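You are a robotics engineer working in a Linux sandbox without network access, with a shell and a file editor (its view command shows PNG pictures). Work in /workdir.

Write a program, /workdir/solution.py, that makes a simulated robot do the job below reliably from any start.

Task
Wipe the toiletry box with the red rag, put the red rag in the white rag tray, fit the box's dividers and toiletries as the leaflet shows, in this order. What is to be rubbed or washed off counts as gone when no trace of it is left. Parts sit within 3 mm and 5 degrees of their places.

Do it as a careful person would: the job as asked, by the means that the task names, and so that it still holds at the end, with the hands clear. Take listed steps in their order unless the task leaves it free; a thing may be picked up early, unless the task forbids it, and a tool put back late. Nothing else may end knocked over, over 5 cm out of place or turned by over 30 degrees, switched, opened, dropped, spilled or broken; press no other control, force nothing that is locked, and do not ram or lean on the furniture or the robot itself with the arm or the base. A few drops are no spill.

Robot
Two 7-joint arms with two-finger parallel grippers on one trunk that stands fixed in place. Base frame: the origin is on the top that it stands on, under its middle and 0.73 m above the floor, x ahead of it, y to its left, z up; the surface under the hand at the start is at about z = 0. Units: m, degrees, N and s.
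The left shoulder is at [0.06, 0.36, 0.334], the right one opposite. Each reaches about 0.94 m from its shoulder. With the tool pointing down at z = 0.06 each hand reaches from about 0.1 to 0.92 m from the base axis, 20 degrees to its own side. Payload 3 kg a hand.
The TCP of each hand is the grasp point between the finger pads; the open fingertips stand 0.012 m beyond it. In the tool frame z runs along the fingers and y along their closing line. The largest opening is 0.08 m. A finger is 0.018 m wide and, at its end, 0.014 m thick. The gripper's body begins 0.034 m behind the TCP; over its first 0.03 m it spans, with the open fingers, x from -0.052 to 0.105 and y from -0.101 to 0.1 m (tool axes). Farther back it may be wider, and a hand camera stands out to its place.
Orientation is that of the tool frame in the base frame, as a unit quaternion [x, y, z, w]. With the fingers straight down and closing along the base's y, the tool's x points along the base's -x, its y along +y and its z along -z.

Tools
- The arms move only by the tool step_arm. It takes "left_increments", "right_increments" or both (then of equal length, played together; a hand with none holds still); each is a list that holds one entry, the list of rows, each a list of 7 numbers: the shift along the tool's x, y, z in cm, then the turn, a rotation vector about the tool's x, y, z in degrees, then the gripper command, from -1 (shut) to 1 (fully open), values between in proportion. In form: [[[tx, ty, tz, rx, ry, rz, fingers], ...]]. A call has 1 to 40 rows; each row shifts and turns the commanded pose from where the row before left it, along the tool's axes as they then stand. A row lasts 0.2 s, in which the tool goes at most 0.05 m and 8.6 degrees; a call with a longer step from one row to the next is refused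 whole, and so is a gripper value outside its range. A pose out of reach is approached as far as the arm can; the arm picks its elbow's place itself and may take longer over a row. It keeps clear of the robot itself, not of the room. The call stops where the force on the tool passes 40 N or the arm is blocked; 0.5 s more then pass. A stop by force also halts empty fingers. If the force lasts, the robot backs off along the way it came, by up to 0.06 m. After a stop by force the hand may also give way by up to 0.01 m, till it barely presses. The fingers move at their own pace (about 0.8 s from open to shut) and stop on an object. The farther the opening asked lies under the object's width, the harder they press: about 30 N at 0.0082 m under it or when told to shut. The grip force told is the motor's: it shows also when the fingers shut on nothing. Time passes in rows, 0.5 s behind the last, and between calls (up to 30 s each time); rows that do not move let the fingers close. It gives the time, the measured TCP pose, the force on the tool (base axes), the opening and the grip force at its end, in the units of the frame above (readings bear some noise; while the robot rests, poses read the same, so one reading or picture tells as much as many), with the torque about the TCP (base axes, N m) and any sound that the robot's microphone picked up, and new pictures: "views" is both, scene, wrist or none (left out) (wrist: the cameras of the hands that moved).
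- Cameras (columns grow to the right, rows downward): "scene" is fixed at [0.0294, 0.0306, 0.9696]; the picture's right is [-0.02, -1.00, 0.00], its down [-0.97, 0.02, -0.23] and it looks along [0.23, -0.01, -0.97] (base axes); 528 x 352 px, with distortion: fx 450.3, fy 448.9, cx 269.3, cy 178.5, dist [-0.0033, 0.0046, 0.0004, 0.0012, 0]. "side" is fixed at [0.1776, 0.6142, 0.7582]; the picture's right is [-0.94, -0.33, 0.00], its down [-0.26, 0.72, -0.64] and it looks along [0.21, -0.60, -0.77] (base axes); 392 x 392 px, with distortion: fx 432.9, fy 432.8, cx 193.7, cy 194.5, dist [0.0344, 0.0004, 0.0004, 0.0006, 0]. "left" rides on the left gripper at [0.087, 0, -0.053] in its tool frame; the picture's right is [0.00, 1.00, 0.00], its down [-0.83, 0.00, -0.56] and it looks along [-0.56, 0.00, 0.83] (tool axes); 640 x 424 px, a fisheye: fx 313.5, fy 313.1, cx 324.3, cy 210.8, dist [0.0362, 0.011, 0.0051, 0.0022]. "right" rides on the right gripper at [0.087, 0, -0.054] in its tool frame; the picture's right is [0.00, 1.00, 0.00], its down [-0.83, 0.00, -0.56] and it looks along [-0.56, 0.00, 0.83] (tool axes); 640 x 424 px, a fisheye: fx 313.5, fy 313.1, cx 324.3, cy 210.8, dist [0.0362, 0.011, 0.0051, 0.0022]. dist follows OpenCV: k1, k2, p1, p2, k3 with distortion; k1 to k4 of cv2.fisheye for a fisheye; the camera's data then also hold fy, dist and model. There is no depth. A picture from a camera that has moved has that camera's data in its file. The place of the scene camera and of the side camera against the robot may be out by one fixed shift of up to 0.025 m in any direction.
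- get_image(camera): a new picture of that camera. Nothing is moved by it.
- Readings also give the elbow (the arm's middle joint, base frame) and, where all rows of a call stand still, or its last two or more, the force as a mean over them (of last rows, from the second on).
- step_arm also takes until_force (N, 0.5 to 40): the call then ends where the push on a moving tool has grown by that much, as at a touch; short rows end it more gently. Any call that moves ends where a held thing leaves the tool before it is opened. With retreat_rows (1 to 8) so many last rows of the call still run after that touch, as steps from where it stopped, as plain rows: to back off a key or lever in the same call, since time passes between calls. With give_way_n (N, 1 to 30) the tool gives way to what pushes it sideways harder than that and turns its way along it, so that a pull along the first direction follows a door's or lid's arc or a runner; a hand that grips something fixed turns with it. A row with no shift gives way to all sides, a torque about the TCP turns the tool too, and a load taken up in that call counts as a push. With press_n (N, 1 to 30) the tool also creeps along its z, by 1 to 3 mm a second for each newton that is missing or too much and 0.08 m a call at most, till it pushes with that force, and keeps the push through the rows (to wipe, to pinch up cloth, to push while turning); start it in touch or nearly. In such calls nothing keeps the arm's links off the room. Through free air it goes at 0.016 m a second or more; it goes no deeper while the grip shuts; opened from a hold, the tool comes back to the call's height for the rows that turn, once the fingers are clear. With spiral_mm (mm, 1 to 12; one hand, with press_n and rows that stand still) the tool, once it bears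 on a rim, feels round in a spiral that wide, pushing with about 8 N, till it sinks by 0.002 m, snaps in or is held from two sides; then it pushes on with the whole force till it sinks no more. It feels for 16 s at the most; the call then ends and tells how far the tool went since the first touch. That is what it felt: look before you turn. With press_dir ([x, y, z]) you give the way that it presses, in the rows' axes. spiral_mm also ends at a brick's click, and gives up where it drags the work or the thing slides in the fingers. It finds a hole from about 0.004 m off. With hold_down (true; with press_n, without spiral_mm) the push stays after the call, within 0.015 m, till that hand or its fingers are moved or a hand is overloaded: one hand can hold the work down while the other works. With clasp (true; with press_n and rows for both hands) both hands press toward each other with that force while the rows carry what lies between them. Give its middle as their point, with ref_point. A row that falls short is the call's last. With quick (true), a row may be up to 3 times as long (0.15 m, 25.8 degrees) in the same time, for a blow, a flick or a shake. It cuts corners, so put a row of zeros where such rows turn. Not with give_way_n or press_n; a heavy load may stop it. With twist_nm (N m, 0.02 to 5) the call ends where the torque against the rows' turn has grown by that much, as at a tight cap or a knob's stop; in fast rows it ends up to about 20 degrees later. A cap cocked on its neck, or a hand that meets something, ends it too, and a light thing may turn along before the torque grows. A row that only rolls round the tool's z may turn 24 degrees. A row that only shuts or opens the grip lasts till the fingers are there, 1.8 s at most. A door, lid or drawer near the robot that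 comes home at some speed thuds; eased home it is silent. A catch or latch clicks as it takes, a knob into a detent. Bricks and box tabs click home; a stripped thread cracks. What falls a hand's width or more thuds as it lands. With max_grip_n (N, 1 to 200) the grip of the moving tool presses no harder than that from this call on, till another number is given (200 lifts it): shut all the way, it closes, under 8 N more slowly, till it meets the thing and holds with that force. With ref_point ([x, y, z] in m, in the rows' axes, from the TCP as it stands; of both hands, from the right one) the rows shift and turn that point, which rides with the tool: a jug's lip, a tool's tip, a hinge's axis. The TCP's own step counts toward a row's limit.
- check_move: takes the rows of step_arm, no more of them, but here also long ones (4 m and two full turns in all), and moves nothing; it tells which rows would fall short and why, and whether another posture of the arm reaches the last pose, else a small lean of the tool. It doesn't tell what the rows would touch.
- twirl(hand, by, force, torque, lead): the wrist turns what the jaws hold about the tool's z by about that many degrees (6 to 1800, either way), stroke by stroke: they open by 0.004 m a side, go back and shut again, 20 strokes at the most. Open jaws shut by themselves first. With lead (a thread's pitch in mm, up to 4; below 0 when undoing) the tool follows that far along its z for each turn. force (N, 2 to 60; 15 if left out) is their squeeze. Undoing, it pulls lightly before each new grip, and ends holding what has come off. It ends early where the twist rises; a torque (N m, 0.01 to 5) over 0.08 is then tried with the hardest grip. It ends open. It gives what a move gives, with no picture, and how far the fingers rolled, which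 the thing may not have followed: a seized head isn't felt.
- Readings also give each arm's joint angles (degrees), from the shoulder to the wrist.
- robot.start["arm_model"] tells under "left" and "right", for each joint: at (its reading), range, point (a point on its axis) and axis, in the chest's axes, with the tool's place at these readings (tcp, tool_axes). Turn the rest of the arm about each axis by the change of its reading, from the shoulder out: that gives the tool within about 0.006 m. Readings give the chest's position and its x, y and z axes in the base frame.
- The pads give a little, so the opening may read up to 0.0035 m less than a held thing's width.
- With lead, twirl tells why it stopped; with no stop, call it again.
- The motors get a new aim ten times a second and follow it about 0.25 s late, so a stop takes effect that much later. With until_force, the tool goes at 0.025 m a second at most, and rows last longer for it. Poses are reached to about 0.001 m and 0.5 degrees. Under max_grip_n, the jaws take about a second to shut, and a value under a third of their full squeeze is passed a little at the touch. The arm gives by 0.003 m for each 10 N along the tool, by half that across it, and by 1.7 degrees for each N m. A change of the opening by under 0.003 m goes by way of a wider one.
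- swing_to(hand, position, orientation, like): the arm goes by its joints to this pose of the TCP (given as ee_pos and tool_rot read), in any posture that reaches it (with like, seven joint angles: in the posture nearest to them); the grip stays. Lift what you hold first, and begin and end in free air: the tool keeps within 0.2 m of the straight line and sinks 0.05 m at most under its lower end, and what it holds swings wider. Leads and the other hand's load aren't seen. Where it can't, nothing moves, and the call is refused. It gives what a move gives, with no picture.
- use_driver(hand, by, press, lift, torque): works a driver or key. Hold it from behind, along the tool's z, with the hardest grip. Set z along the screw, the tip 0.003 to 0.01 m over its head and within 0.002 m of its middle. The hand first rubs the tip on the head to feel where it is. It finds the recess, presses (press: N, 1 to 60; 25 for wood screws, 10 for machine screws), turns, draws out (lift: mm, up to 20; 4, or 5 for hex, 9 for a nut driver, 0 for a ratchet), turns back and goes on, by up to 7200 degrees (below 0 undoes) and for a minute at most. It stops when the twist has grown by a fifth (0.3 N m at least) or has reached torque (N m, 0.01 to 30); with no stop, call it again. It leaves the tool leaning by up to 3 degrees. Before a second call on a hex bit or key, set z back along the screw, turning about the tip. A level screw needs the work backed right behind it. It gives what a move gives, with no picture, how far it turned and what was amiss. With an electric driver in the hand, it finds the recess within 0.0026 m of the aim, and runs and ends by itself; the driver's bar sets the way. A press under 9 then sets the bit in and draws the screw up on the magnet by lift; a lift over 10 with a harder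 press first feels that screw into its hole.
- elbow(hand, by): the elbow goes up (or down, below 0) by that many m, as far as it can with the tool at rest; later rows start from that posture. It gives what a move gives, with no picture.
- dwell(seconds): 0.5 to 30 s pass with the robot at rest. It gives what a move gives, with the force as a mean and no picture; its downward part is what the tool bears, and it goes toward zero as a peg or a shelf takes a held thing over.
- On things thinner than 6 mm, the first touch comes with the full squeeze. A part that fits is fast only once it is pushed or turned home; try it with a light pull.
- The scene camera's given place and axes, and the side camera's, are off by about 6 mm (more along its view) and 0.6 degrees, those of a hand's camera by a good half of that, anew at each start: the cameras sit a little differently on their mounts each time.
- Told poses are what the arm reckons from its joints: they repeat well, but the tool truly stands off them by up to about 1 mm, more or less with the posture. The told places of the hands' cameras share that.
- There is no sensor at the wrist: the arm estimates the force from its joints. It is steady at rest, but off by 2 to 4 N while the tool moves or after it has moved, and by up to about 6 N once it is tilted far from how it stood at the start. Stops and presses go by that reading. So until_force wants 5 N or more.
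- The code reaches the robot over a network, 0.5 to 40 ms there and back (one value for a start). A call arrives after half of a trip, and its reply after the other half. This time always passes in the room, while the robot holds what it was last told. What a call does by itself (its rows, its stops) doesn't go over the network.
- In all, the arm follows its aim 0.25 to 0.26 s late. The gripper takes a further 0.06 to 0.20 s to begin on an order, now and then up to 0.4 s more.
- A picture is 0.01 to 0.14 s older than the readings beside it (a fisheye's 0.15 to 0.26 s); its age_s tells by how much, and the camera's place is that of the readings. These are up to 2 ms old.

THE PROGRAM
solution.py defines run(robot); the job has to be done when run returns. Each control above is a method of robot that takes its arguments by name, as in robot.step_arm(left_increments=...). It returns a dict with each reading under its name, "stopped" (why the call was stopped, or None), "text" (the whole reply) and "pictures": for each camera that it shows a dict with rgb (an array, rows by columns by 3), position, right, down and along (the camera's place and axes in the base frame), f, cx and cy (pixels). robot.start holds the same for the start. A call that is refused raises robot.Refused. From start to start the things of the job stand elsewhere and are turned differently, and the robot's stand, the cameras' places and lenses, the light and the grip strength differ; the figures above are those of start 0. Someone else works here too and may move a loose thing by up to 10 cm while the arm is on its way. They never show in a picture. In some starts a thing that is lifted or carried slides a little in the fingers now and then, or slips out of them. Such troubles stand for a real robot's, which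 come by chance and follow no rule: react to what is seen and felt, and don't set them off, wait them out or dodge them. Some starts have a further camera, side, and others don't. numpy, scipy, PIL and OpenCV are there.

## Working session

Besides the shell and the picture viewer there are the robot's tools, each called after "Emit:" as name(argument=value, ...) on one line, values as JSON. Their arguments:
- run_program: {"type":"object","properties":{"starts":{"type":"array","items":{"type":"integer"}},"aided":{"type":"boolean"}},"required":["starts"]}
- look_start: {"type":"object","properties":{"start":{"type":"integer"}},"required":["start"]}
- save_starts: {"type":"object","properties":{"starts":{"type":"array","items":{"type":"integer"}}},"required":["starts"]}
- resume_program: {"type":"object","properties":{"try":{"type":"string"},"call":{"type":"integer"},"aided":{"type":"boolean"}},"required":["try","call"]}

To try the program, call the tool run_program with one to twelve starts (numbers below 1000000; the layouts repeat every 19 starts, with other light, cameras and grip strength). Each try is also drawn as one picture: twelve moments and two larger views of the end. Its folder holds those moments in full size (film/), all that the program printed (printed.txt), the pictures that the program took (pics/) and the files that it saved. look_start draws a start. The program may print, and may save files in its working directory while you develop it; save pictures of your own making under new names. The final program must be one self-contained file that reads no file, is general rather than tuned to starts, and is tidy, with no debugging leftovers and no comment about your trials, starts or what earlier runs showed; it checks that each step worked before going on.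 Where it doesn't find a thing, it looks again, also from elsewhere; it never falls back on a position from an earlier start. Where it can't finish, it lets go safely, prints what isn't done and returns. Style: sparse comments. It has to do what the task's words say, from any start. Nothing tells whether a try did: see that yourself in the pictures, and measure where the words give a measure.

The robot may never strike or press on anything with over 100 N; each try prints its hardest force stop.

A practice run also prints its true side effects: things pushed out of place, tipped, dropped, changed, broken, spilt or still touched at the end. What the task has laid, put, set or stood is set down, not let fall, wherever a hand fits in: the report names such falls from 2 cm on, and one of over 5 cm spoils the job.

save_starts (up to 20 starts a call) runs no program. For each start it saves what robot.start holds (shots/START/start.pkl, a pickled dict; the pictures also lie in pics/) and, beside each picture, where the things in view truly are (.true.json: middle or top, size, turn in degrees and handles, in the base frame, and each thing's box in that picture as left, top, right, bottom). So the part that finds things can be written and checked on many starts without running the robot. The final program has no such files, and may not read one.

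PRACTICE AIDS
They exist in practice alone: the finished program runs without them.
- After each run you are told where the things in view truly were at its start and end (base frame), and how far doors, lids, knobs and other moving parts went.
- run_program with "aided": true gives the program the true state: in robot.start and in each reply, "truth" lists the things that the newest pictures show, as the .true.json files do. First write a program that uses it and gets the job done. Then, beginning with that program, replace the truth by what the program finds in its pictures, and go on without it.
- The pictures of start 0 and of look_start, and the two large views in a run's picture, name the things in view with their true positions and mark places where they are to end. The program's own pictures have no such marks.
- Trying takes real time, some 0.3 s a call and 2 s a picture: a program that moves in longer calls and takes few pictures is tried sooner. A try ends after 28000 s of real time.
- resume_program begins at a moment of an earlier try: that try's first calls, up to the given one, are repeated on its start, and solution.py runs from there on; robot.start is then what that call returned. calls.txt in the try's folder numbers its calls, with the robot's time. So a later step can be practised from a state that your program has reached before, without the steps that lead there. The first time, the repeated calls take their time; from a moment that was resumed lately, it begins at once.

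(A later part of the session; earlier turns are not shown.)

```bash
cd /workdir; awk '/===== toner/{f=1} f' runs/032_start63/trace.txt | sed -e 's/Nothing was moved[^.]*\.//' | cut -c1-290 | grep -v "locate" | awk '{print substr($0,1,290)}' | head -90 | sed -e 's/  */ /g' | cut -c1-230; sed -n 150,309p src/k_move.py
```

```text
===== toner bottle
 park -> right [-35.3 -25.9 -1.1 138.6 -3.3 81.7 -10.2]
 check left [ 0.38 0.5 0.36 10. 15. 0. ] [ 0.22 -0.3 0.21 -15.11 34. 0. ] left hand would fall short: row 10, 11 (row 10: the arm would meet the other arm; short by 0.03 m and 0.0 degrees; no clear posture reaches the last pose fr
 check left [ 0.38 0.5 0.36 10. 15. 0. ] [ 0.22 -0.3 0.21 -15.11 34. 0. ] left hand would fall short: row 10, 11 (row 10: the arm would meet the other arm; short by 0.03 m and 0.0 degrees; no clear posture reaches the last pose fr
 check left [ 0.38 0.5 0.36 10. 15. 0. ] [ 0.22 -0.3 0.21 -15.11 34. 0. ] left hand would fall short: row 10, 11 (row 10: the arm would meet the other arm; short by 0.03 m and 0.0 degrees; no clear posture reaches the last pose fr
 check left [ 0.38 0.5 0.36 10. 15. 0. ] [ 0.22 -0.3 0.21 -15.11 34. 0. ] left hand would fall short: row 12, 13 (row 12: the arm would meet the other arm; short by 0.03 m and 0.0 degrees; no clear posture reaches the last pose fr
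 check left [ 0.38 0.5 0.36 10. 15. 0. ] [ 0.22 -0.3 0.21 -15.11 34. 0. ] left hand would fall short: row 12, 13 (row 12: the arm would meet the other arm; short by 0.03 m and 0.0 degrees; no clear posture reaches the last pose fr
 check left [ 0.38 0.5 0.36 10. 15. 0. ] [ 0.22 -0.3 0.21 -15.11 34. 0. ] left hand would fall short: row 12, 13 (row 12: the arm would meet the other arm; short by 0.03 m and 0.0 degrees; no clear posture reaches the last pose fr
 check left [ 0.38 0.5 0.36 10. 15. 0. ] [ 0.22 -0.3 0.21 -15.11 34. 0. ] left hand would fall short: row 12, 13 (row 12: the arm would meet the other arm; short by 0.03 m and 0.0 degrees; no clear posture reaches the last pose fr
 check left [ 0.38 0.5 0.36 10. 15. 0. ] [ 0.22 -0.3 0.21 -15.11 34. 0. ] left hand would fall short: row 12, 13 (row 12: the arm would meet the other arm; short by 0.032 m and 0.0 degrees; no clear posture reaches the last pose f
 check left [ 0.38 0.5 0.36 10. 15. 0. ] [ 0.22 -0.3 0.21 -15.11 34. 0. ] left hand would fall short: row 12, 13 (row 12: the arm would meet the other arm; short by 0.03 m and 0.0 degrees; no clear posture reaches the last pose fr
 check left [ 0.38 0.5 0.36 10. 15. 0. ] [ 0.22 -0.28 0.21 14.89 34. 0. ] left hand would fall short: row 10, 11 (row 10: the arm would meet the other arm; short by 0.006 m and 0.0 degrees; no clear posture reaches the last pose f
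 check left [ 0.38 0.5 0.36 10. 15. 0. ] [ 0.22 -0.28 0.21 14.89 34. 0. ] left hand would fall short: row 10, 11 (row 10: the arm would meet the other arm; short by 0.006 m and 0.0 degrees; no clear posture reaches the last pose f
 check left [ 0.38 0.5 0.36 10. 15. 0. ] [ 0.22 -0.28 0.21 14.89 34. 0. ] left hand would fall short: row 10, 11 (row 10: the arm would meet the other arm; short by 0.004 m and 0.0 degrees; no clear posture reaches the last pose f
 check left [ 0.38 0.5 0.36 10. 15. 0. ] [ 0.22 -0.28 0.21 14.89 34. 0. ] left hand would fall short: row 11, 12 (row 11: the arm would meet the other arm; short by 0.006 m and 0.0 degrees; no clear posture reaches the last pose f
 check left [ 0.38 0.5 0.36 10. 15. 0. ] [ 0.22 -0.28 0.21 14.89 34. 0. ] left hand would fall short: row 11, 12 (row 11: the arm would meet the other arm; short by 0.006 m and 0.0 degrees; no clear posture reaches the last pose f
 check left [ 0.38 0.5 0.36 10. 15. 0. ] [ 0.22 -0.28 0.21 14.89 34. 0. ] left hand would fall short: row 11, 12 (row 11: the arm would meet the other arm; short by 0.004 m and 0.0 degrees; no clear posture reaches the last pose f
 check left [ 0.38 0.5 0.36 10. 15. 0. ] [ 0.22 -0.28 0.21 14.89 34. 0. ] left hand would fall short: row 12, 13 (row 12: the arm would meet the other arm; short by 0.006 m and 0.0 degrees; no clear posture reaches the last pose f
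 check left [ 0.38 0.5 0.36 10. 15. 0. ] [ 0.22 -0.28 0.21 14.89 34. 0. ] left hand would fall short: row 11, 12 (row 11: the arm would meet the other arm; short by 0.006 m and 0.0 degrees; no clear posture reaches the last pose f
 check left [ 0.38 0.5 0.36 10. 15. 0. ] [ 0.22 -0.28 0.21 14.89 34. 0. ] left hand would fall short: row 11, 12 (row 11: the arm would meet the other arm; short by 0.006 m and 0.0 degrees; no clear posture reaches the last pose f
 check left [ 0.38 0.5 0.36 10. 15. 0. ] [ 0.21 -0.26 0.21 44.89 34. 0. ] left hand would fall short: row 10, 11 (row 10: the arm would meet the other arm; short by 0.026 m and 0.0 degrees; no clear posture reaches the last pose f
 check left [ 0.38 0.5 0.36 10. 15. 0. ] [ 0.21 -0.26 0.21 44.89 34. 0. ] left hand would fall short: row 10, 11 (row 10: the arm would meet the other arm; short by 0.026 m and 0.0 degrees; no clear posture reaches the last pose f
 check left [ 0.38 0.5 0.36 10. 15. 0. ] [ 0.21 -0.26 0.21 44.89 34. 0. ] left hand would fall short: row 10, 11 (row 10: the arm would meet the other arm; short by 0.026 m and 0.0 degrees; no clear posture reaches the last pose f
 check left [ 0.38 0.5 0.36 10. 15. 0. ] [ 0.21 -0.26 0.21 44.89 34. 0. ] left hand would fall short: row 11, 12 (row 11: the arm would meet the other arm; short by 0.026 m and 0.0 degrees; no clear posture reaches the last pose f
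 check left [ 0.38 0.5 0.36 10. 15. 0. ] [ 0.21 -0.26 0.21 44.89 34. 0. ] left hand would fall short: row 11, 12 (row 11: the arm would meet the other arm; short by 0.026 m and 0.0 degrees; no clear posture reaches the last pose f
 check left [ 0.38 0.5 0.36 10. 15. 0. ] [ 0.21 -0.26 0.21 44.89 34. 0. ] left hand would fall short: row 11, 12 (row 11: the arm would meet the other arm; short by 0.026 m and 0.0 degrees; no clear posture reaches the last pose f
 check left [ 0.38 0.5 0.36 10. 15. 0. ] [ 0.21 -0.26 0.21 44.89 34. 0. ] left hand would fall short: row 12, 13 (row 12: the arm would meet the other arm; short by 0.026 m and 0.0 degrees; no clear posture reaches the last pose f
 check left [ 0.38 0.5 0.36 10. 15. 0. ] [ 0.21 -0.26 0.21 44.89 34. 0. ] left hand would fall short: row 12, 13 (row 12: the arm would meet the other arm; short by 0.026 m and 0.0 degrees; no clear posture reaches the last pose f
 check left [ 0.38 0.5 0.36 10. 15. 0. ] [ 0.21 -0.26 0.21 44.89 34. 0. ] left hand would fall short: row 12, 13 (row 12: the arm would meet the other arm; short by 0.026 m and 0.0 degrees; no clear posture reaches the last pose f
 check left [ 0.38 0.5 0.36 10. 15. 0. ] [ 0.2 -0.3 0.22 -15.11 22. 0. ] left hand would fall short: row 10, 11 (row 10: the arm would meet the other arm; short by 0.066 m and 0.0 degrees; no clear posture reaches the last pose fr
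 check left [ 0.38 0.5 0.36 10. 15. 0. ] [ 0.2 -0.3 0.22 -15.11 22. 0. ] left hand would fall short: row 10, 11 (row 10: the arm would meet the other arm; short by 0.066 m and 0.0 degrees; no clear posture reaches the last pose fr
 check left [ 0.38 0.5 0.36 10. 15. 0. ] [ 0.2 -0.3 0.22 -15.11 22. 0. ] left hand would fall short: row 10, 11 (row 10: the arm would meet the other arm; short by 0.066 m and 0.0 degrees; no clear posture reaches the last pose fr
 check left [ 0.38 0.5 0.36 10. 15. 0. ] [ 0.2 -0.3 0.22 -15.11 22. 0. ] left hand would fall short: row 12, 13 (row 12: the arm would meet the other arm; short by 0.066 m and 0.0 degrees; no clear posture reaches the last pose fr
 check left [ 0.38 0.5 0.36 10. 15. 0. ] [ 0.2 -0.3 0.22 -15.11 22. 0. ] left hand would fall short: row 12, 13 (row 12: the arm would meet the other arm; short by 0.066 m and 0.0 degrees; no clear posture reaches the last pose fr
 check left [ 0.38 0.5 0.36 10. 15. 0. ] [ 0.2 -0.3 0.22 -15.11 22. 0. ] left hand would fall short: row 12, 13 (row 12: the arm would meet the other arm; short by 0.066 m and 0.0 degrees; no clear posture reaches the last pose fr
 check left [ 0.38 0.5 0.36 10. 15. 0. ] [ 0.2 -0.3 0.22 -15.11 22. 0. ] left hand would fall short: row 12, 13 (row 12: the arm would meet the other arm; short by 0.066 m and 0.0 degrees; no clear posture reaches the last pose fr
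 check left [ 0.38 0.5 0.36 10. 15. 0. ] [ 0.2 -0.3 0.22 -15.11 22. 0. ] left hand would fall short: row 12, 13 (row 12: the arm would meet the other arm; short by 0.066 m and 0.0 degrees; no clear posture reaches the last pose fr
 check left [ 0.38 0.5 0.36 10. 15. 0. ] [ 0.2 -0.3 0.22 -15.11 22. 0. ] left hand would fall short: row 12, 13 (row 12: the arm would meet the other arm; short by 0.066 m and 0.0 degrees; no clear posture reaches the last pose fr
 check left [ 0.38 0.5 0.36 10. 15. 0. ] [ 0.18 -0.27 0.27 -270.11 22. 0. ] left hand would fall short: row 13, 14, 15 (row 13: the arm would meet the other arm; short by 0.01 m and 0.0 degrees; no clear posture reaches the last p
 check left [ 0.38 0.5 0.36 10. 15. 0. ] [ 0.18 -0.27 0.27 -270.11 22. 0. ] left hand would fall short: row 13, 14, 15 (row 13: the arm would meet the other arm; short by 0.01 m and 0.0 degrees; no clear posture reaches the last p
 check left [ 0.38 0.5 0.36 10. 15. 0. ] [ 0.18 -0.27 0.27 -270.11 22. 0. ] left hand would fall short: row 13, 14, 15 (row 13: the arm would meet the other arm; short by 0.01 m and 0.0 degrees; no clear posture reaches the last p
 check left [ 0.38 0.5 0.36 10. 15. 0. ] [ 0.18 -0.27 0.27 -270.11 22. 0. ] left hand would fall short: row 13, 14, 15 (row 13: the arm would meet the other arm; short by 0.01 m and 0.0 degrees; no clear posture reaches the last p
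 check left [ 0.38 0.5 0.36 10. 15. 0. ] [ 0.18 -0.27 0.27 -270.11 22. 0. ] left hand would fall short: row 13, 14, 15 (row 13: the arm would meet the other arm; short by 0.01 m and 0.0 degrees; no clear posture reaches the last p
 check left [ 0.38 0.5 0.36 10. 15. 0. ] [ 0.18 -0.27 0.27 -270.11 22. 0. ] left hand would fall short: row 13, 14, 15 (row 13: the arm would meet the other arm; short by 0.01 m and 0.0 degrees; no clear posture reaches the last p
 park -> left [-12.2 -27. -8.5 139.1 -6.3 82.9 -7.4]
t457 snap 41 look_at<view right [ 221.4 -298.7 206.7] [-10. 34. 0.] w80.0 
 confirm toner bottle -> True -
 park -> right [-34.4 -26. -1.9 138.6 -3.6 81.9 -10.1]
 check left [ 0.38 0.5 0.36 10. 15. 0. ] [ 0.18 -0.29 0.12 -15.23 10. -0. ] left hand would fall short: row 10, 11 (row 10: the arm would meet the other arm; short by 0.057 m and 0.0 degrees; no clear posture reaches the last pose
 check left [ 0.38 0.5 0.36 10. 15. 0. ] [ 0.18 -0.29 0.12 -15.23 10. -0. ] left hand would fall short: row 10, 11 (row 10: the arm would meet the other arm; short by 0.057 m and 0.0 degrees; no clear posture reaches the last pose
 check left [ 0.38 0.5 0.36 10. 15. 0. ] [ 0.18 -0.29 0.12 -15.23 10. -0. ] left hand would fall short: row 10, 11 (row 10: the arm would meet the other arm; short by 0.057 m and 0.0 degrees; no clear posture reaches the last pose
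 check left [ 0.38 0.5 0.36 10. 15. 0. ] [ 0.18 -0.29 0.12 -15.23 10. -0. ] left hand would fall short: row 12, 13 (row 12: the arm would meet the other arm; short by 0.057 m and 0.0 degrees; no clear posture reaches the last pose
 check left [ 0.38 0.5 0.36 10. 15. 0. ] [ 0.18 -0.29 0.12 -15.23 10. -0. ] left hand would fall short: row 12, 13 (row 12: the arm would meet the other arm; short by 0.057 m and 0.0 degrees; no clear posture reaches the last pose
 check left [ 0.38 0.5 0.36 10. 15. 0. ] [ 0.18 -0.29 0.12 -15.23 10. -0. ] left hand would fall short: row 12, 13 (row 12: the arm would meet the other arm; short by 0.057 m and 0.0 degrees; no clear posture reaches the last pose
 check left [ 0.38 0.5 0.36 10. 15. 0. ] [ 0.18 -0.29 0.12 -15.23 10. -0. ] left hand would fall short: row 14, 15 (row 14: the arm would meet the other arm; short by 0.057 m and 0.0 degrees; no clear posture reaches the last pose
 check left [ 0.38 0.5 0.36 10. 15. 0. ] [ 0.18 -0.29 0.12 -15.23 10. -0. ] left hand would fall short: row 14, 15 (row 14: the arm would meet the other arm; short by 0.057 m and 0.0 degrees; no clear posture reaches the last pose
 check left [ 0.38 0.5 0.36 10. 15. 0. ] [ 0.18 -0.29 0.12 -15.23 10. -0. ] left hand would fall short: row 14, 15 (row 14: the arm would meet the other arm; short by 0.057 m and 0.0 degrees; no clear posture reaches the last pose
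 check left [ 0.38 0.5 0.36 10. 15. 0. ] [ 0.18 -0.29 0.12 -150.23 0. 0. ] left hand would fall short: row 9, 10, 11 (row 9: the arm would meet the other arm; short by 0.022 m and 0.0 degrees; no clear posture reaches the last pos
 check left [ 0.38 0.5 0.36 10. 15. 0. ] [ 0.18 -0.29 0.12 -150.23 0. 0. ] left hand would fall short: row 9, 10, 11 (row 9: the arm would meet the other arm; short by 0.022 m and 0.0 degrees; no clear posture reaches the last pos
 check left [ 0.38 0.5 0.36 10. 15. 0. ] [ 0.18 -0.29 0.12 -150.23 0. 0. ] left hand would fall short: row 9, 10, 11 (row 9: the arm would meet the other arm; short by 0.022 m and 0.0 degrees; no clear posture reaches the last pos
 check left [ 0.38 0.5 0.36 10. 15. 0. ] [ 0.18 -0.29 0.12 -150.23 0. 0. ] left hand would fall short: row 11, 12, 13 (row 11: the arm would meet the other arm; short by 0.022 m and 0.0 degrees; no clear posture reaches the last p
 check left [ 0.38 0.5 0.36 10. 15. 0. ] [ 0.18 -0.29 0.12 -150.23 0. 0. ] left hand would fall short: row 11, 12, 13 (row 11: the arm would meet the other arm; short by 0.022 m and 0.0 degrees; no clear posture reaches the last p
 check left [ 0.38 0.5 0.36 10. 15. 0. ] [ 0.18 -0.29 0.12 -150.23 0. 0. ] left hand would fall short: row 11, 12, 13 (row 11: the arm would meet the other arm; short by 0.022 m and 0.0 degrees; no clear posture reaches the last p
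 check left [ 0.38 0.5 0.36 10. 15. 0. ] [ 0.18 -0.29 0.12 -150.23 0. 0. ] left hand would fall short: row 17, 18, 19 (row 17: the arm would meet the other arm; short by 0.022 m and 0.0 degrees; no clear posture reaches the last p
 check left [ 0.38 0.5 0.36 10. 15. 0. ] [ 0.18 -0.29 0.12 -150.23 0. 0. ] left hand would fall short: row 17, 18, 19 (row 17: the arm would meet the other arm; short by 0.022 m and 0.0 degrees; no clear posture reaches the last p
 check left [ 0.38 0.5 0.36 10. 15. 0. ] [ 0.18 -0.29 0.12 -150.23 0. 0. ] left hand would fall short: row 17, 18, 19 (row 17: the arm would meet the other arm; short by 0.022 m and 0.0 degrees; no clear posture reaches the last p
 check left [ 0.38 0.5 0.36 10. 15. 0. ] [ 0.18 -0.29 0.12 -15.23 20. 0. ] left hand would fall short: row 10, 11 (row 10: the arm would meet the other arm; short by 0.052 m and 0.0 degrees; no clear posture reaches the last pose 
 check left [ 0.38 0.5 0.36 10. 15. 0. ] [ 0.18 -0.29 0.12 -15.23 20. 0. ] left hand would fall short: row 10, 11 (row 10: the arm would meet the other arm; short by 0.051 m and 0.0 degrees; no clear posture reaches the last pose 
 check left [ 0.38 0.5 0.36 10. 15. 0. ] [ 0.18 -0.29 0.12 -15.23 20. 0. ] left hand would fall short: row 10, 11 (row 10: the arm would meet the other arm; short by 0.033 m and 0.0 degrees; no clear posture reaches the last pose 
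 check left [ 0.38 0.5 0.36 10. 15. 0. ] [ 0.18 -0.29 0.12 -15.23 20. 0. ] left hand would fall short: row 12, 13 (row 12: the arm would meet the other arm; short by 0.033 m and 0.0 degrees; no clear posture reaches the last pose 
 check left [ 0.38 0.5 0.36 10. 15. 0. ] [ 0.18 -0.29 0.12 -15.23 20. 0. ] left hand would fall short: row 12, 13 (row 12: the arm would meet the other arm; short by 0.033 m and 0.0 degrees; no clear posture reaches the last pose 
 check left [ 0.38 0.5 0.36 10. 15. 0. ] [ 0.18 -0.29 0.12 -15.23 20. 0. ] left hand would fall short: row 12, 13 (row 12: the arm would meet the other arm; short by 0.054 m and 0.0 degrees; no clear posture reaches the last pose 
 check left [ 0.38 0.5 0.36 10. 15. 0. ] [ 0.18 -0.29 0.12 -15.23 20. 0. ] left hand would fall short: row 14, 15 (row 14: the arm would meet the other arm; short by 0.054 m and 0.0 degrees; no clear posture reaches the last pose 
 check left [ 0.38 0.5 0.36 10. 15. 0. ] [ 0.18 -0.29 0.12 -15.23 20. 0. ] left hand would fall short: row 14, 15 (row 14: the arm would meet the other arm; short by 0.052 m and 0.0 degrees; no clear posture reaches the last pose 
 check left [ 0.38 0.5 0.36 10. 15. 0. ] [ 0.18 -0.29 0.12 -15.23 20. 0. ] left hand would fall short: row 14, 15 (row 14: the arm would meet the other arm; short by 0.033 m and 0.0 degrees; no clear posture reaches the last pose 
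 check left [ 0.38 0.5 0.36 10. 15. 0. ] [ 0.18 -0.29 0.12 -159.23 -10. 0. ] left hand would fall short: row 10, 11 (row 10: the arm would meet the other arm; short by 0.05 m and 0.0 degrees; no clear posture reaches the last pose
 check left [ 0.38 0.5 0.36 10. 15. 0. ] [ 0.18 -0.29 0.12 -159.23 -10. 0. ] left hand would fall short: row 10, 11 (row 10: the arm would meet the other arm; short by 0.05 m and 0.0 degrees; no clear posture reaches the last pose
 check left [ 0.38 0.5 0.36 10. 15. 0. ] [ 0.18 -0.29 0.12 -159.23 -10. 0. ] left hand would fall short: row 10, 11 (row 10: the arm would meet the other arm; short by 0.05 m and 0.0 degrees; no clear posture reaches the last pose
 check left [ 0.38 0.5 0.36 10. 15. 0. ] [ 0.18 -0.29 0.12 -159.23 -10. 0. ] left hand would fall short: row 12, 13 (row 12: the arm would meet the other arm; short by 0.04 m and 0.0 degrees; no clear posture reaches the last pose
 check left [ 0.38 0.5 0.36 10. 15. 0. ] [ 0.18 -0.29 0.12 -159.23 -10. 0. ] left hand would fall short: row 12, 13 (row 12: the arm would meet the other arm; short by 0.04 m and 0.0 degrees; no clear posture reaches the last pose
 check left [ 0.38 0.5 0.36 10. 15. 0. ] [ 0.18 -0.29 0.12 -159.23 -10. 0. ] left hand would fall short: row 12, 13 (row 12: the arm would meet the other arm; short by 0.041 m and 0.0 degrees; no clear posture reaches the last pos
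 check left [ 0.38 0.5 0.36 10. 15. 0. ] [ 0.18 -0.29 0.12 -159.23 -10. 0. ] left hand would fall short: row 18, 19 (row 18: the arm would meet the other arm; short by 0.039 m and 0.0 degrees; no clear posture reaches the last pos
 check left [ 0.38 0.5 0.36 10. 15. 0. ] [ 0.18 -0.29 0.12 -159.23 -10. 0. ] left hand would fall short: row 18, 19 (row 18: the arm would meet the other arm; short by 0.04 m and 0.0 degrees; no clear posture reaches the last pose
 check left [ 0.38 0.5 0.36 10. 15. 0. ] [ 0.18 -0.29 0.12 -159.23 -10. 0. ] left hand would fall short: row 18, 19 (row 18: the arm would meet the other arm; short by 0.04 m and 0.0 degrees; no clear posture reaches the last pose
 park -> left [-12.1 -27.5 -8.6 139.7 -6.4 82.4 -7.8]
t470 snap 42 look_at<view right [ 189.2 -249. 208.5] [77.8 34. 0. ] w80.0 
 confirm toner bottle -> True -
 check right [ 0.19 -0.25 0.21 77.77 34. 0. ] [ 0.18 -0.29 0.12 93.1 58. -0. ] right hand would fall short: row 4 (row 4: the arm would meet the robot's body; short by 0.049 m and 0.0 degrees; no clear posture reaches the last pos
 check right [ 0.19 -0.25 0.21 77.77 34. 0. ] [ 0.18 -0.29 0.12 93.1 58. -0. ] right hand would fall short: row 4 (row 4: the arm would meet the robot's body; short by 0.048 m and 0.0 degrees; no clear posture reaches the last pos
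 check right [ 0.19 -0.25 0.21 77.77 34. 0. ] [ 0.18 -0.29 0.12 93.1 58. -0. ] right hand would fall short: row 4 (row 4: the arm would meet the robot's body; short by 0.048 m and 0.0 degrees; no clear posture reaches the last pos
            if watch.lower(arm, shifted(pose, Z * 0.006), 8) < 0.003:
                touched = watch.run(arm, shifted(pose, -Z * 0.009 * (not behind)), step=0.002, until_force=5)
                if behind or touched:
                    press = {} if behind else {'press_n': 5, 'press_dir': arm.downward}
                    watch.run(arm, shifted(arm.pose, travel), step=0.004, until_force=14, **press)
            watch.back_off()
            watch.find_dropped()
        return True

    def free_spots(self, thing):
        scene = self.scene
        spots = Grid([0.16, -0.3], [0.48, 0.4], 0.02).points.reshape(-1, 3)
        room = np.minimum(scene.gap(spots + Z * 0.03, [thing]), distance(spots, scene.rag.prisms()))
        slack = distance(spots, [prism(scene.box.position, scene.box.yaw, Box.L + 0.04, Box.W + 0.01, 1)], 1) - 0.06
        for other in scene.solids(thing, scene.box, scene.tray, *scene.fitted):
            apart = 0.15 if isinstance(other, Divider) or not other.upright else 0.1
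            slack = np.minimum(slack, np.linalg.norm(spots - other.world(other.middle) * [1, 1, 0], axis=1) - apart)
        for arm in self.watch.arms:
            slack = np.minimum(slack, np.linalg.norm(spots[:, :2] - arm.shoulder[:2], axis=1) - 0.3)
        away = np.linalg.norm(spots - thing.position, axis=1)
        usable = (room > thing.width / 2 + 0.014) & (slack > -0.04) & (away > 0.04)
        return spots[usable][np.argsort((away - 10 * np.minimum(slack, 0.01))[usable])]

    def set_aside(self, thing):
        for spot in self.free_spots(thing)[:40:4]:
            if self.plan(thing, spot, thing.yaw):
                arm = self.pick(thing, lambda skip: self.plan(thing, spot, thing.yaw, skip))
                if isinstance(thing, Divider):
                    self.put_away(arm)
                else:
                    self.set_down(arm, pose_for(arm, *self.carry(arm, spot, thing.yaw, 0.04)))
                return True
        return False

    def pick(self, part, plan):
        """Takes up a part with a hold that the plan gives, after a last look from close by."""
        self.watch.untwist()
        seen_by, upright = None, part.upright
        for _ in range(10):
            if part.upright != upright:
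                raise Trouble(f'the {part.name} is not as it was')
            hold, before = self.clear_way(plan, part), part.place
            if seen_by is not hold.arm:
                self.watch.find(hold.arm, part, hold.pose[3])
                seen_by = hold.arm
            elif self.hover(part, hold):
                if not upright or self.scene.confirm(part, [self.watch.snap(hold.arm)]):
                    self.grasp(part, hold._replace(pose=hold.arm.unwound(moved(hold.pose, before, part.place))))
                    self.watch.run(hold.arm, shifted(hold.arm.pose, Z * 0.025), step=0.008)
                    return hold.arm
                seen_by = None
        raise Trouble(f'the hand does not get to the {part.name}')

    def hover(self, part, hold):
        hold.arm.opening = hold.grip.width + self.SPARE
        return self.watch.reaches(hold.arm, hold.pose, max(part.top - hold.pose[2], 0) + 0.03)

    def grasp(self, part, hold):
        watch, (arm, grip, pose) = self.watch, hold
        watch.run(arm, shifted(pose, Z * 0.03), step=0.02)
        if not part.upright:
            arm.refused.append(pose)
        if not watch.run(arm, pose, until_force=12):
            arm.settle(pose, 0.0006 if part.upright else 0.002)
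        elif arm.position[2] > pose[2] + 0.003:
            raise Trouble(f'the hand met something at the {part.name}')
        arm.set_fingers(0)
        if not holds_well(arm, grip):
            raise Trouble(f'the fingers did not get the {part.name}')
        across = arm.rotation[:, 1]
        touched = part.world([0, 0, part.middle[2] if grip.width == part.height else part.local(arm.position)[2]])
        if grip.width == part.width and part.upright and not part.is_round:
            part.put(part.position, part.yaw + wrap(heading(across) - 90 - part.yaw, part.symmetry))
        part.position = part.position - across * (across @ (touched - arm.position))
        arm.load, self.hold, part.in_holder, part.foot = part, hold, False, 0.0
        self.scene.fitted.pop(part, None)
        if isinstance(part, Divider) and part.upright:
            shot = watch.snap(arm)
            centre_camera(part, shot)
            self.seat = Seat(part, shot)

    def carry(self, arm, position, yaw, above):
        """Brings the load above its place, and gives the way that it is to be turned there."""
        part = arm.load
        rotations = [turn(yaw + k) for k in range(0, 360, part.symmetry)]
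        poses = np.array([pose_for(arm, position + Z * part.drop, rotation) for rotation in rotations])
        ratings = self.watch.rating(arm, poses, arm.width + 0.014, [part], least=-0.002)
        ratings -= 0.02 * abs(poses[:, 3] - arm.angles[0])
        for k in np.argsort(-ratings)[:6]:
            if ratings[k] > -500 and self.watch.reaches(arm, poses[k], above):
                return position, rotations[k]
        self.put_away(arm)
        raise Trouble(f'no way to carry the {part.name} with this hold')

    def set_down(self, arm, pose, doubt=0.0):
        """Lowers a toiletry until it stands, and lets it go."""
        watch, part = self.watch, arm.load
        level = (part.position + pose[:3] - arm.position)[2]
        if arm.position[2] > pose[2] + 0.008 and watch.lower(arm, shifted(pose, Z * 0.005), 8) > 0.03:
            raise Trouble(f'the {part.name} met something on its way down')
        if arm.position[2] < pose[2] + 0.0065:
            arm.settle(shifted(pose, Z * 0.004), 0.0005)
            watch.run(arm, shifted(pose, -Z * (0.003 + doubt)), step=0.002, until_force=6)
        part.put([*(part.position + pose[:3] - arm.position)[:2], level], part.yaw)
        self.let_go(arm)

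    def let_go(self, arm):
        part, arm.load = arm.load, None
        arm.set_fingers(arm.width + 0.014)
        self.watch.run(arm, at_height(arm.pose, part.top + 0.03), step=0.02)

    def room_on_table(self, arm, attitude, *later):
        """Poses that rest the load on the table in that attitude and leave room for later grips, the best first."""
        scene, part = self.scene, arm.load
        spots = Grid([0.14, -0.4], [0.55, 0.45], 0.02).points.reshape(-1, 3)
        fallen = [p for other in scene.solids(part) if not other.upright for p in other.prisms()]
        from_other = np.linalg.norm((spots - self.watch.other(arm).shoulder)[:, :2], axis=1)
        spots = spots[(distance(spots, fallen, 0.2) > 0.13) & (from_other > 0.3)]
        body = part.surface @ attitude.T
        low, high = body.min(0), body.max(0)
        outline = shell([low[0] - 0.012, low[1], 0.005], [high[0] + 0.012, high[1], 0.005], 0.02)
        hands, poses, merits = np.array([own_pose(arm), *later]), [], []
        for rotation in turn(np.arange(0, 360, 15)):
            points = spots[:, None] + outline @ rotation.T
            room = np.minimum(scene.gap(points, [part], table=False), distance(points, scene.rag.prisms())).min(1)
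            placed = moved(hands, OWN_FRAME, (-Z * low[2], rotation @ attitude))
            poses += [shifted(placed, spot) for spot in spots[room > 0.015]]
            merits += list((300 * room - 25 * np.linalg.norm(spots - part.position, axis=1))[room > 0.015])
        if not poses:
            return []
        poses = arm.unwound(poses)
        ratings = merits + np.min([self.watch.rating(arm, p, part.width + 0.02, [part], least=0.004)
                                   for p in poses.swapaxes(0, 1)], 0)
        return poses[[k for k in np.argsort(-ratings)[:60:6] if ratings[k] > -500], 0]

    def over_table(self, arm, attitude=np.eye(3), *later):
        self.watch.back_off()
        for pose in self.room_on_table(arm, attitude, *later):
            if self.watch.reaches(arm, pose, 0.08):
                return pose
        raise Trouble(f'no room to put the {arm.load.name} down')

    def lay_down(self, arm, attitude, *later):
        part, pose = arm.load, self.over_table(arm, attitude, *later)
        self.watch.lower(arm, shifted(pose, Z * 0.006), 8)
        self.watch.run(arm, shifted(pose, -Z * 0.005), step=0.002, until_force=6)
        part.position = part.position - Z * part.world(part.surface)[:, 2].min()
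        self.let_go(arm)

    def put_away(self, arm):
        """Stands the load on the table. A divider that hangs askew is levelled there in a loose grip."""
        watch, part, pose = self.watch, arm.load, self.over_table(arm)
        if not isinstance(part, Divider):
            return self.set_down(arm, pose, 0.004)
        spot = (part.position + pose[:3] - arm.position) * [1, 1, 0]
        watch.lower(arm, shifted(pose, Z * 0.004), 6)
        arm.move(at_height(pose, 0.022), step=0.003, until_force=14, max_grip_n=6)
        arm.rest(1, max_grip_n=200)
        part.put(spot, part.yaw)
        self.let_go(arm)
```

```bash
cd /workdir; cat exp_f.py | head -40; sed -n 1,40p src/c_space.py; cat runs/030_start6/printed.txt | cut -c1-200 | head -40; grep -n "class Toner" -A28 src/e_things.py
```

```text
def run(robot):
    arm=Arm(robot,'left')
    arm.opening=0.0
    arm.move(at_height(arm.pose,0.38))
    for o in (dict(press_n=5,press_dir=arm.downward,until_force=18),):
        try:
            s=arm.move(shifted(arm.pose,[-0.04,0,0]),step=0.005,**o); print(s,arm.state['text'][:900])
        except robot.Refused as e: print('REFUSED',e)

def shell(low, high, pitch):
    """Points on the faces of a block."""
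    lines = [np.linspace(a, b, int(np.ceil((b - a) / pitch)) + 1) for a, b in zip(low, high)]
    grid = np.stack(np.meshgrid(*lines), -1).reshape(-1, len(low))
    return grid[(np.isclose(grid, low) | np.isclose(grid, high)).any(1)]


def tube(radius, low, high, pitch):
    around = np.linspace(0, 2 * np.pi, int(2 * np.pi * radius / pitch) + 1, endpoint=False)
    a, z = np.meshgrid(around, np.linspace(low, high, int((high - low) / pitch) + 2))
    return np.stack([radius * np.cos(a), radius * np.sin(a), z], -1).reshape(-1, 3)


HAND_PARTS = [
    shell([-0.022, -0.104, -0.06], [0.022, 0.104, -0.035], 0.015),
    shell([-0.031, -0.104, -0.11], [0.031, 0.104, -0.06], 0.025),
    shell([-0.053, -0.019, -0.083], [-0.029, 0.019, -0.046], 0.015),
    shell([0.075, -0.018, -0.09], [0.113, 0.018, -0.049], 0.015),
    shell([0.03, -0.015, -0.097], [0.075, 0.015, -0.066], 0.016),
    shell([-0.03, -0.095, -0.155], [0.03, 0.095, -0.13], 0.04),
    tube(0.05, -0.16, -0.11, 0.03),
    tube(0.065, -0.3, -0.19, 0.045),
]
HAND_BODY = np.vstack(HAND_PARTS)


def finger_points(opening):
    w = opening / 2
    finger = np.vstack([shell([-0.009, w, -0.008], [0.009, w + 0.014, 0.012], 0.007),
                        shell([-0.01, w + 0.004, -0.022], [0.01, w + 0.021, -0.009], 0.01),
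                        shell([-0.011, w + 0.004, -0.035], [0.011, w + 0.026, -0.023], 0.012)])
    return np.vstack([finger, finger * [1, -1, 1]])


def tip_depth(pose):
    return -(finger_points(0) @ axes(pose)[2]).min()


def carried(poses, points):
park [  0.34  -0.58   0.36 -25.    15.     0.  ] [-34.6 -25.9  -1.8 138.6  -3.5  82.   -9.9]
    -15 0 ['row 7, 8 /10 other arm 0.017', 'row 7, 8 /12 other arm 0.028']
    -15 10 ['row 8 /10 other arm 0.033', 'row 7, 8 /12 other arm 0.029']
    -15 20 ['row 7, 8 /10 other arm 0.006', 'row 7, 8 /12 other arm 0.029']
    -15 32 ['row 7, 8 /10 other arm 0.012', 'row 7, 8 /12 other arm 0.025']
    -25 20 ['row 8 /10 other arm 0.03', 'row 7, 8 /12 other arm 0.018']
    -5 20 ['row 7, 8 /10 other arm 0.018', 'row 6, 7, 8 /12 other arm 0.004']
    -150 0 ['row 7, 8 /10 other arm 0.018', 'row 7, 8 /12 other arm 0.024']
    -150 -10 ['row 8 /10 other arm 0.023', 'row 7, 8 /12 other arm 0.012']
    -150 -20 ['ok', 'row 8 /12 other arm 0.032']
park [  0.42  -0.45   0.42 -10.    10.     0.  ] [-1.350e+01 -2.740e+01 -1.000e-01  1.314e+02 -7.000e-01  8.590e+01
 -3.200e+00]
    -15 0 ['row 8 /10 other arm 0.018', 'row 7, 8, 10, 11, 12 /12 other arm 0.023']
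    -15 10 ['row 8 /10 other arm 0.009', 'row 7, 8, 10, 11, 12 /12 other arm 0.025']
    -15 20 ['row 8 /10 other arm 0.022', 'row 7, 8, 10, 11, 12 /12 other arm 0.021']
    -15 32 ['row 8, 9, 10 /10 other arm 0.014', 'row 7, 8 /12 other arm 0.006']
    -25 20 ['row 8, 9, 10 /10 other arm 0.008', 'row 7, 8, 10, 11, 12 /12 other arm 0.01']
    -5 20 ['row 8 /10 other arm 0.033', 'row 7, 8, 11, 12 /12 other arm 0.029']
    -150 0 ['row 8 /10 other arm 0.021', 'row 8 /12 other arm 0.026']
    -150 -10 ['ok', 'row 8 /12 other arm 0.004']
    -150 -20 ['ok', 'ok']
park [  0.3   -0.8    0.38 -60.     0.     0.  ] [-59.7  -9.7  -1.6 122.6  -0.4  67.1  -1. ]
    -15 0 ['row 6, 7, 8 /10 other arm 0.012', 'row 6, 7, 8 /12 other arm 0.032']
    -15 10 ['row 7, 8 /10 other arm 0.015', 'row 6, 7, 8 /12 other arm 0.02']
    -15 20 ['row 8 /10 other arm 0.026', 'row 7, 8 /12 other arm 0.035']
    -15 32 ['row 8 /10 other arm 0.031', 'row 7, 8 /12 other arm 0.013']
    -25 20 ['row 8 /10 other arm 0.033', 'row 6, 7, 8 /12 other arm 0.02']
    -5 20 ['row 8 /10 other arm 0.033', 'row 7, 8 /12 other arm 0.022']
    -150 0 ['row 7, 8 /10 other arm 0.027', 'row 7, 8 /12 other arm 0.032']
    -150 -10 ['row 7, 8 /10 other arm 0.003', 'row 7, 8 /12 other arm 0.022']
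    -150 -20 ['row 8 /10 other arm 0.008', 'row 7, 8 /12 other arm 0.009']
park [ 5.0e-02 -8.5e-01  3.8e-01 -9.0e+01  0.0e+00  0.0e+00] [-88.2 -11.9  -2.9 124.8  -0.5  67.1  -0.8]
    -15 0 ['row 6, 7, 8 /10 other arm 0.011', 'row 6, 7, 8 /12 other arm 0.021']
    -15 10 ['row 6, 7, 8 /10 other arm 0.003', 'row 6, 7, 8 /12 other arm 0.013']
    -15 20 ['row 8 /10 other arm 0.024', 'row 6, 7, 8 /12 other arm 0.006']
    -15 32 ["row 9, 10 /10 ot's body 0.009", 'row 7, 8, 12 /12 other arm 0.027']
    -25 20 ['row 7, 8 /10 other arm 0.036', 'row 6, 7, 8 /12 other arm 0.015']
    -5 20 ['row 8 /10 other arm 0.008', 'row 7, 8 /12 other arm 0.025']
    -150 0 ['row 7, 8 /10 other arm 0.011', 'row 7, 8 /12 other arm 0.012']
    -150 -10 ['row 8 /10 other arm 0.021', 'row 8 /12 other arm 0.035']
398:class Toner(Thing):
399-    width, height = 0.035, 0.138
400-    blocks = [column(0.0175, 0, 0.1045), column(0.0105, 0.1045, 0.118), column(0.0077, 0.118, 0.138)]
401-    holds = [(0, 0.088, -0.0055, 0.035, 0), (0, 0.1055, 0, 0.035, -5),
402-             *((twist, 0.088, -0.005, 0.035, -22) for twist in (-28, -15, 15, 28)),
403-             *((twist, 0.1195, 0, 0.021, -10) for twist in range(0, 90, 9))]
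404-    PITCHES = (*Thing.PITCHES, -15)
405-    yaws = range(0, 90, 15)
406-    symmetry = 90
407-    lookalikes = [turn(0), turn(30), turn(60)]
408-
409-    def pattern(self):
410-        return [('pink', 0.1, frame_of(0.014, 0.014), 0.45), ('pink', 0.06, frame_of(0.015, 0.015), 0.3),
411-                ('white', 0.136, ring(0.004, 8), 0.25), ('pink', 0.1, frame_of(0.023, 0.023), -0.3)]
412-
413-    def edges(self, eye, fine):
414-        half, top = 0.0171, 0.102
415-        edges = cylinder_outline(eye, 0.0072, 0.125, 0.1375, 'white', (False, True))
416-        for n in ring(1, 4):
417-            t = np.cross(Z, n)
418-            if (n @ eye > half) != (eye[2] > top):
419-                edges.append(edge(n * half - t * 0.013 + Z * top, n * half + t * 0.013 + Z * top, -n, 10, 'pink'))
420-            if (n @ eye > half) != (t @ eye > half):
421-                corner = (n + t) * 0.01635
422-                edges.append(edge(corner + Z * 0.045, corner + Z * 0.098, -unit(n + t), 10, 'pink'))
423-        return edges
424-
425-    def colours(self):
426-        return [[('pink', hoops(0.01, 0.008, 0.038, 0.066, 0.096), 0.9), ('white', hoops(0.003, 0.113, 0.13), 0.25),
```

```bash
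cd /workdir; ls runs/032_start63 runs/032_start63/film | head -40; grep -c . runs/032_start63/calls.txt
```

```text
runs/032_start63:
calls.txt
film
film.png
log.pkl
pics
printed.txt
solution.py
trace.txt

runs/032_start63/film:
00_0s.png
01_30s.png
02_60s.png
03_90s.png
04_115s.png
05_151s.png
06_206s.png
07_265s.png
08_329s.png
09_411s.png
10_516s.png
11_626s.png
691
```

View /workdir/runs/032_start63/film/00_0s.png

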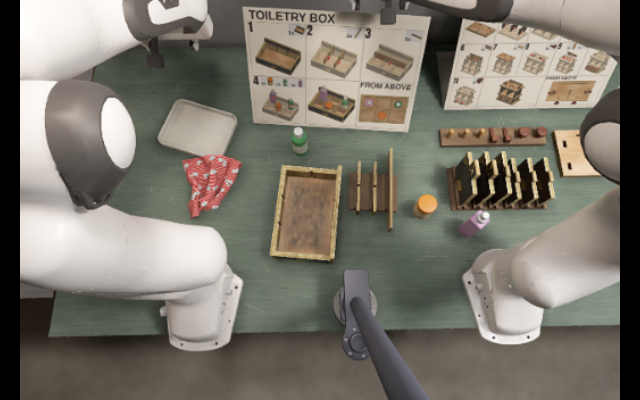

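```bash
cd /workdir; cat runs/030_start6/printed.txt | cut -c1-200 | tail -32; grep -n "FIXTURES" -A8 src/c_space.py | head -30; sed -n '/^def run(robot):/,$p' runs/030_start6/solution.py | tail -32; python3 showlog.py runs/032_start63 1 41 42
```

```text
    -150 -20 ['row 8 /10 other arm 0.008', 'row 7, 8 /12 other arm 0.009']
park [ 5.0e-02 -8.5e-01  3.8e-01 -9.0e+01  0.0e+00  0.0e+00] [-88.2 -11.9  -2.9 124.8  -0.5  67.1  -0.8]
    -15 0 ['row 6, 7, 8 /10 other arm 0.011', 'row 6, 7, 8 /12 other arm 0.021']
    -15 10 ['row 6, 7, 8 /10 other arm 0.003', 'row 6, 7, 8 /12 other arm 0.013']
    -15 20 ['row 8 /10 other arm 0.024', 'row 6, 7, 8 /12 other arm 0.006']
    -15 32 ["row 9, 10 /10 ot's body 0.009", 'row 7, 8, 12 /12 other arm 0.027']
    -25 20 ['row 7, 8 /10 other arm 0.036', 'row 6, 7, 8 /12 other arm 0.015']
    -5 20 ['row 8 /10 other arm 0.008', 'row 7, 8 /12 other arm 0.025']
    -150 0 ['row 7, 8 /10 other arm 0.011', 'row 7, 8 /12 other arm 0.012']
    -150 -10 ['row 8 /10 other arm 0.021', 'row 8 /12 other arm 0.035']
    -150 -20 ['ok', 'row 8 /12 other arm 0.027']
park [  -0.12   -0.8     0.38 -110.      0.      0.  ] [-109.2  -14.4   -3.   127.3   -0.7   67.    -1.6]
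    -15 0 ['row 7, 8 /10 other arm 0.024', 'row 7, 8 /12 other arm 0.035']
    -15 10 ['row 7, 8 /10 other arm 0.011', 'row 7, 8 /12 other arm 0.029']
    -15 20 ["row 9, 10 /10 ot's body 0.01", 'row 7, 8 /12 other arm 0.021']
    -15 32 ["row 9, 10 /10 ot's body 0.009", 'row 7, 8 /12 other arm 0.009']
    -25 20 ['row 7, 8 /10 other arm 0.009', 'row 7, 8 /12 other arm 0.031']
    -5 20 ['ok', 'row 7, 8 /12 other arm 0.007']
    -150 0 ['row 8 /10 other arm 0.022', 'row 8 /12 other arm 0.026']
    -150 -10 ['ok', 'row 8 /12 other arm 0.01']
    -150 -20 ['ok', 'ok']
park [  0.42  -0.75   0.38 -45.     0.     0.  ] [-4.660e+01 -4.700e+00 -6.000e-01  1.169e+02 -1.000e-01  6.780e+01
 -2.200e+00]
    -15 0 ['row 7, 8 /10 other arm 0.028', 'row 6, 7, 8 /12 other arm 0.023']
    -15 10 ['row 7, 8 /10 other arm 0.009', 'row 7, 8, 10, 11, 12 /12 other arm 0.035']
    -15 20 ['row 8 /10 other arm 0.034', 'row 7, 8, 10, 11, 12 /12 other arm 0.022']
    -15 32 ['row 7, 8 /10 other arm 0.006', 'row 7, 8, 10, 11, 12 /12 other arm 0.022']
    -25 20 ['row 8 /10 other arm 0.022', 'row 7, 8, 10, 11, 12 /12 other arm 0.035']
    -5 20 ['row 7, 8 /10 other arm 0.009', 'row 7, 8, 10, 11, 12 /12 other arm 0.034']
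    -150 0 ['row 7, 8 /10 other arm 0.027', 'row 7, 8 /12 other arm 0.031']
    -150 -10 ['row 8 /10 other arm 0.036', 'row 7, 8 /12 other arm 0.019']
    -150 -20 ['ok', 'row 7, 8 /12 other arm 0.006']
83:FIXTURES = [prism([1.178, 0], 0, 0.5, 2, 2), prism([0, 0], 0, 0, 0, 0.035, 0.053),
84-            prism([-0.01, 0], 0, 0.075, 0.031, 0.098), prism([-0.018, 0], 0, 0, 0, 2, 0.018),
85-            *(prism([0.02, y], 0, 0.04, 0, top, radius) for y in (-0.36, 0.36)
86-              for top, radius in ((0.1, 0.076), (0.42, 0.066))),
87-            *(prism([0, y], 0, 0.09, 0.097, 0.03) for y in (-0.36, 0.36))]
def run(robot):
    job = Job(robot)
    try:
        job.do()
    except (Failure, robot.Refused) as reason:
        print(f'Stopped: {reason}. Not done:', '; '.join(name for name, _ in job.steps))
    with suppress(robot.Refused):
        job.withdraw()
def run(robot):
    import re
    w=Watch(robot); w.get_ready(); sc=w.scene; t=sc.toiletries[2]; L,R=w.arms
    w.park(L); w.park(R)
    goals=[(-15,0),(-15,10),(-15,20),(-15,32),(-25,20),(-5,20),(-150,0),(-150,-10),(-150,-20)]
    for park in (w.PARK['right'],pose_at([0.42,-0.45,0.42],-10,10),pose_at([0.3,-0.8,0.38],-60,0),pose_at([0.05,-0.85,0.38],-90,0),pose_at([-0.12,-0.8,0.38],-110,0),pose_at([0.42,-0.75,0.38],-45,0)):
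        R.move(at_height(R.pose,0.42),at_height(park,0.42),park,rest=1); R.lift_elbow()
        print('park',park,R.read('joint angles'))
        w.active=None
        for yaw0 in (-15,-150):
            w.go(L,pose_at([0.33,-0.05,0.25],yaw0,0))
            for yaw,pitch in goals:
                if abs(yaw-yaw0)>40: continue
                g=pose_at(t.position+Z*.1195,yaw,pitch); out=[]
                for up in (0.07,0.13):
                    poses=between([L.pose,shifted(g,Z*up),g],0.04,30)
                    r=robot.check_move(left_increments=[L.rows(poses)])['text']
                    m=re.search(r'short: (row [^(]*)\(row \d+: ([^;]*); short by ([\d.]+)',r)
                    out.append('ok' if not m else '%s/%d %s %s'%(m[1],len(poses),m[2][-9:],m[3]))
                print('   ',yaw,pitch,out)
        w.park(L)
```

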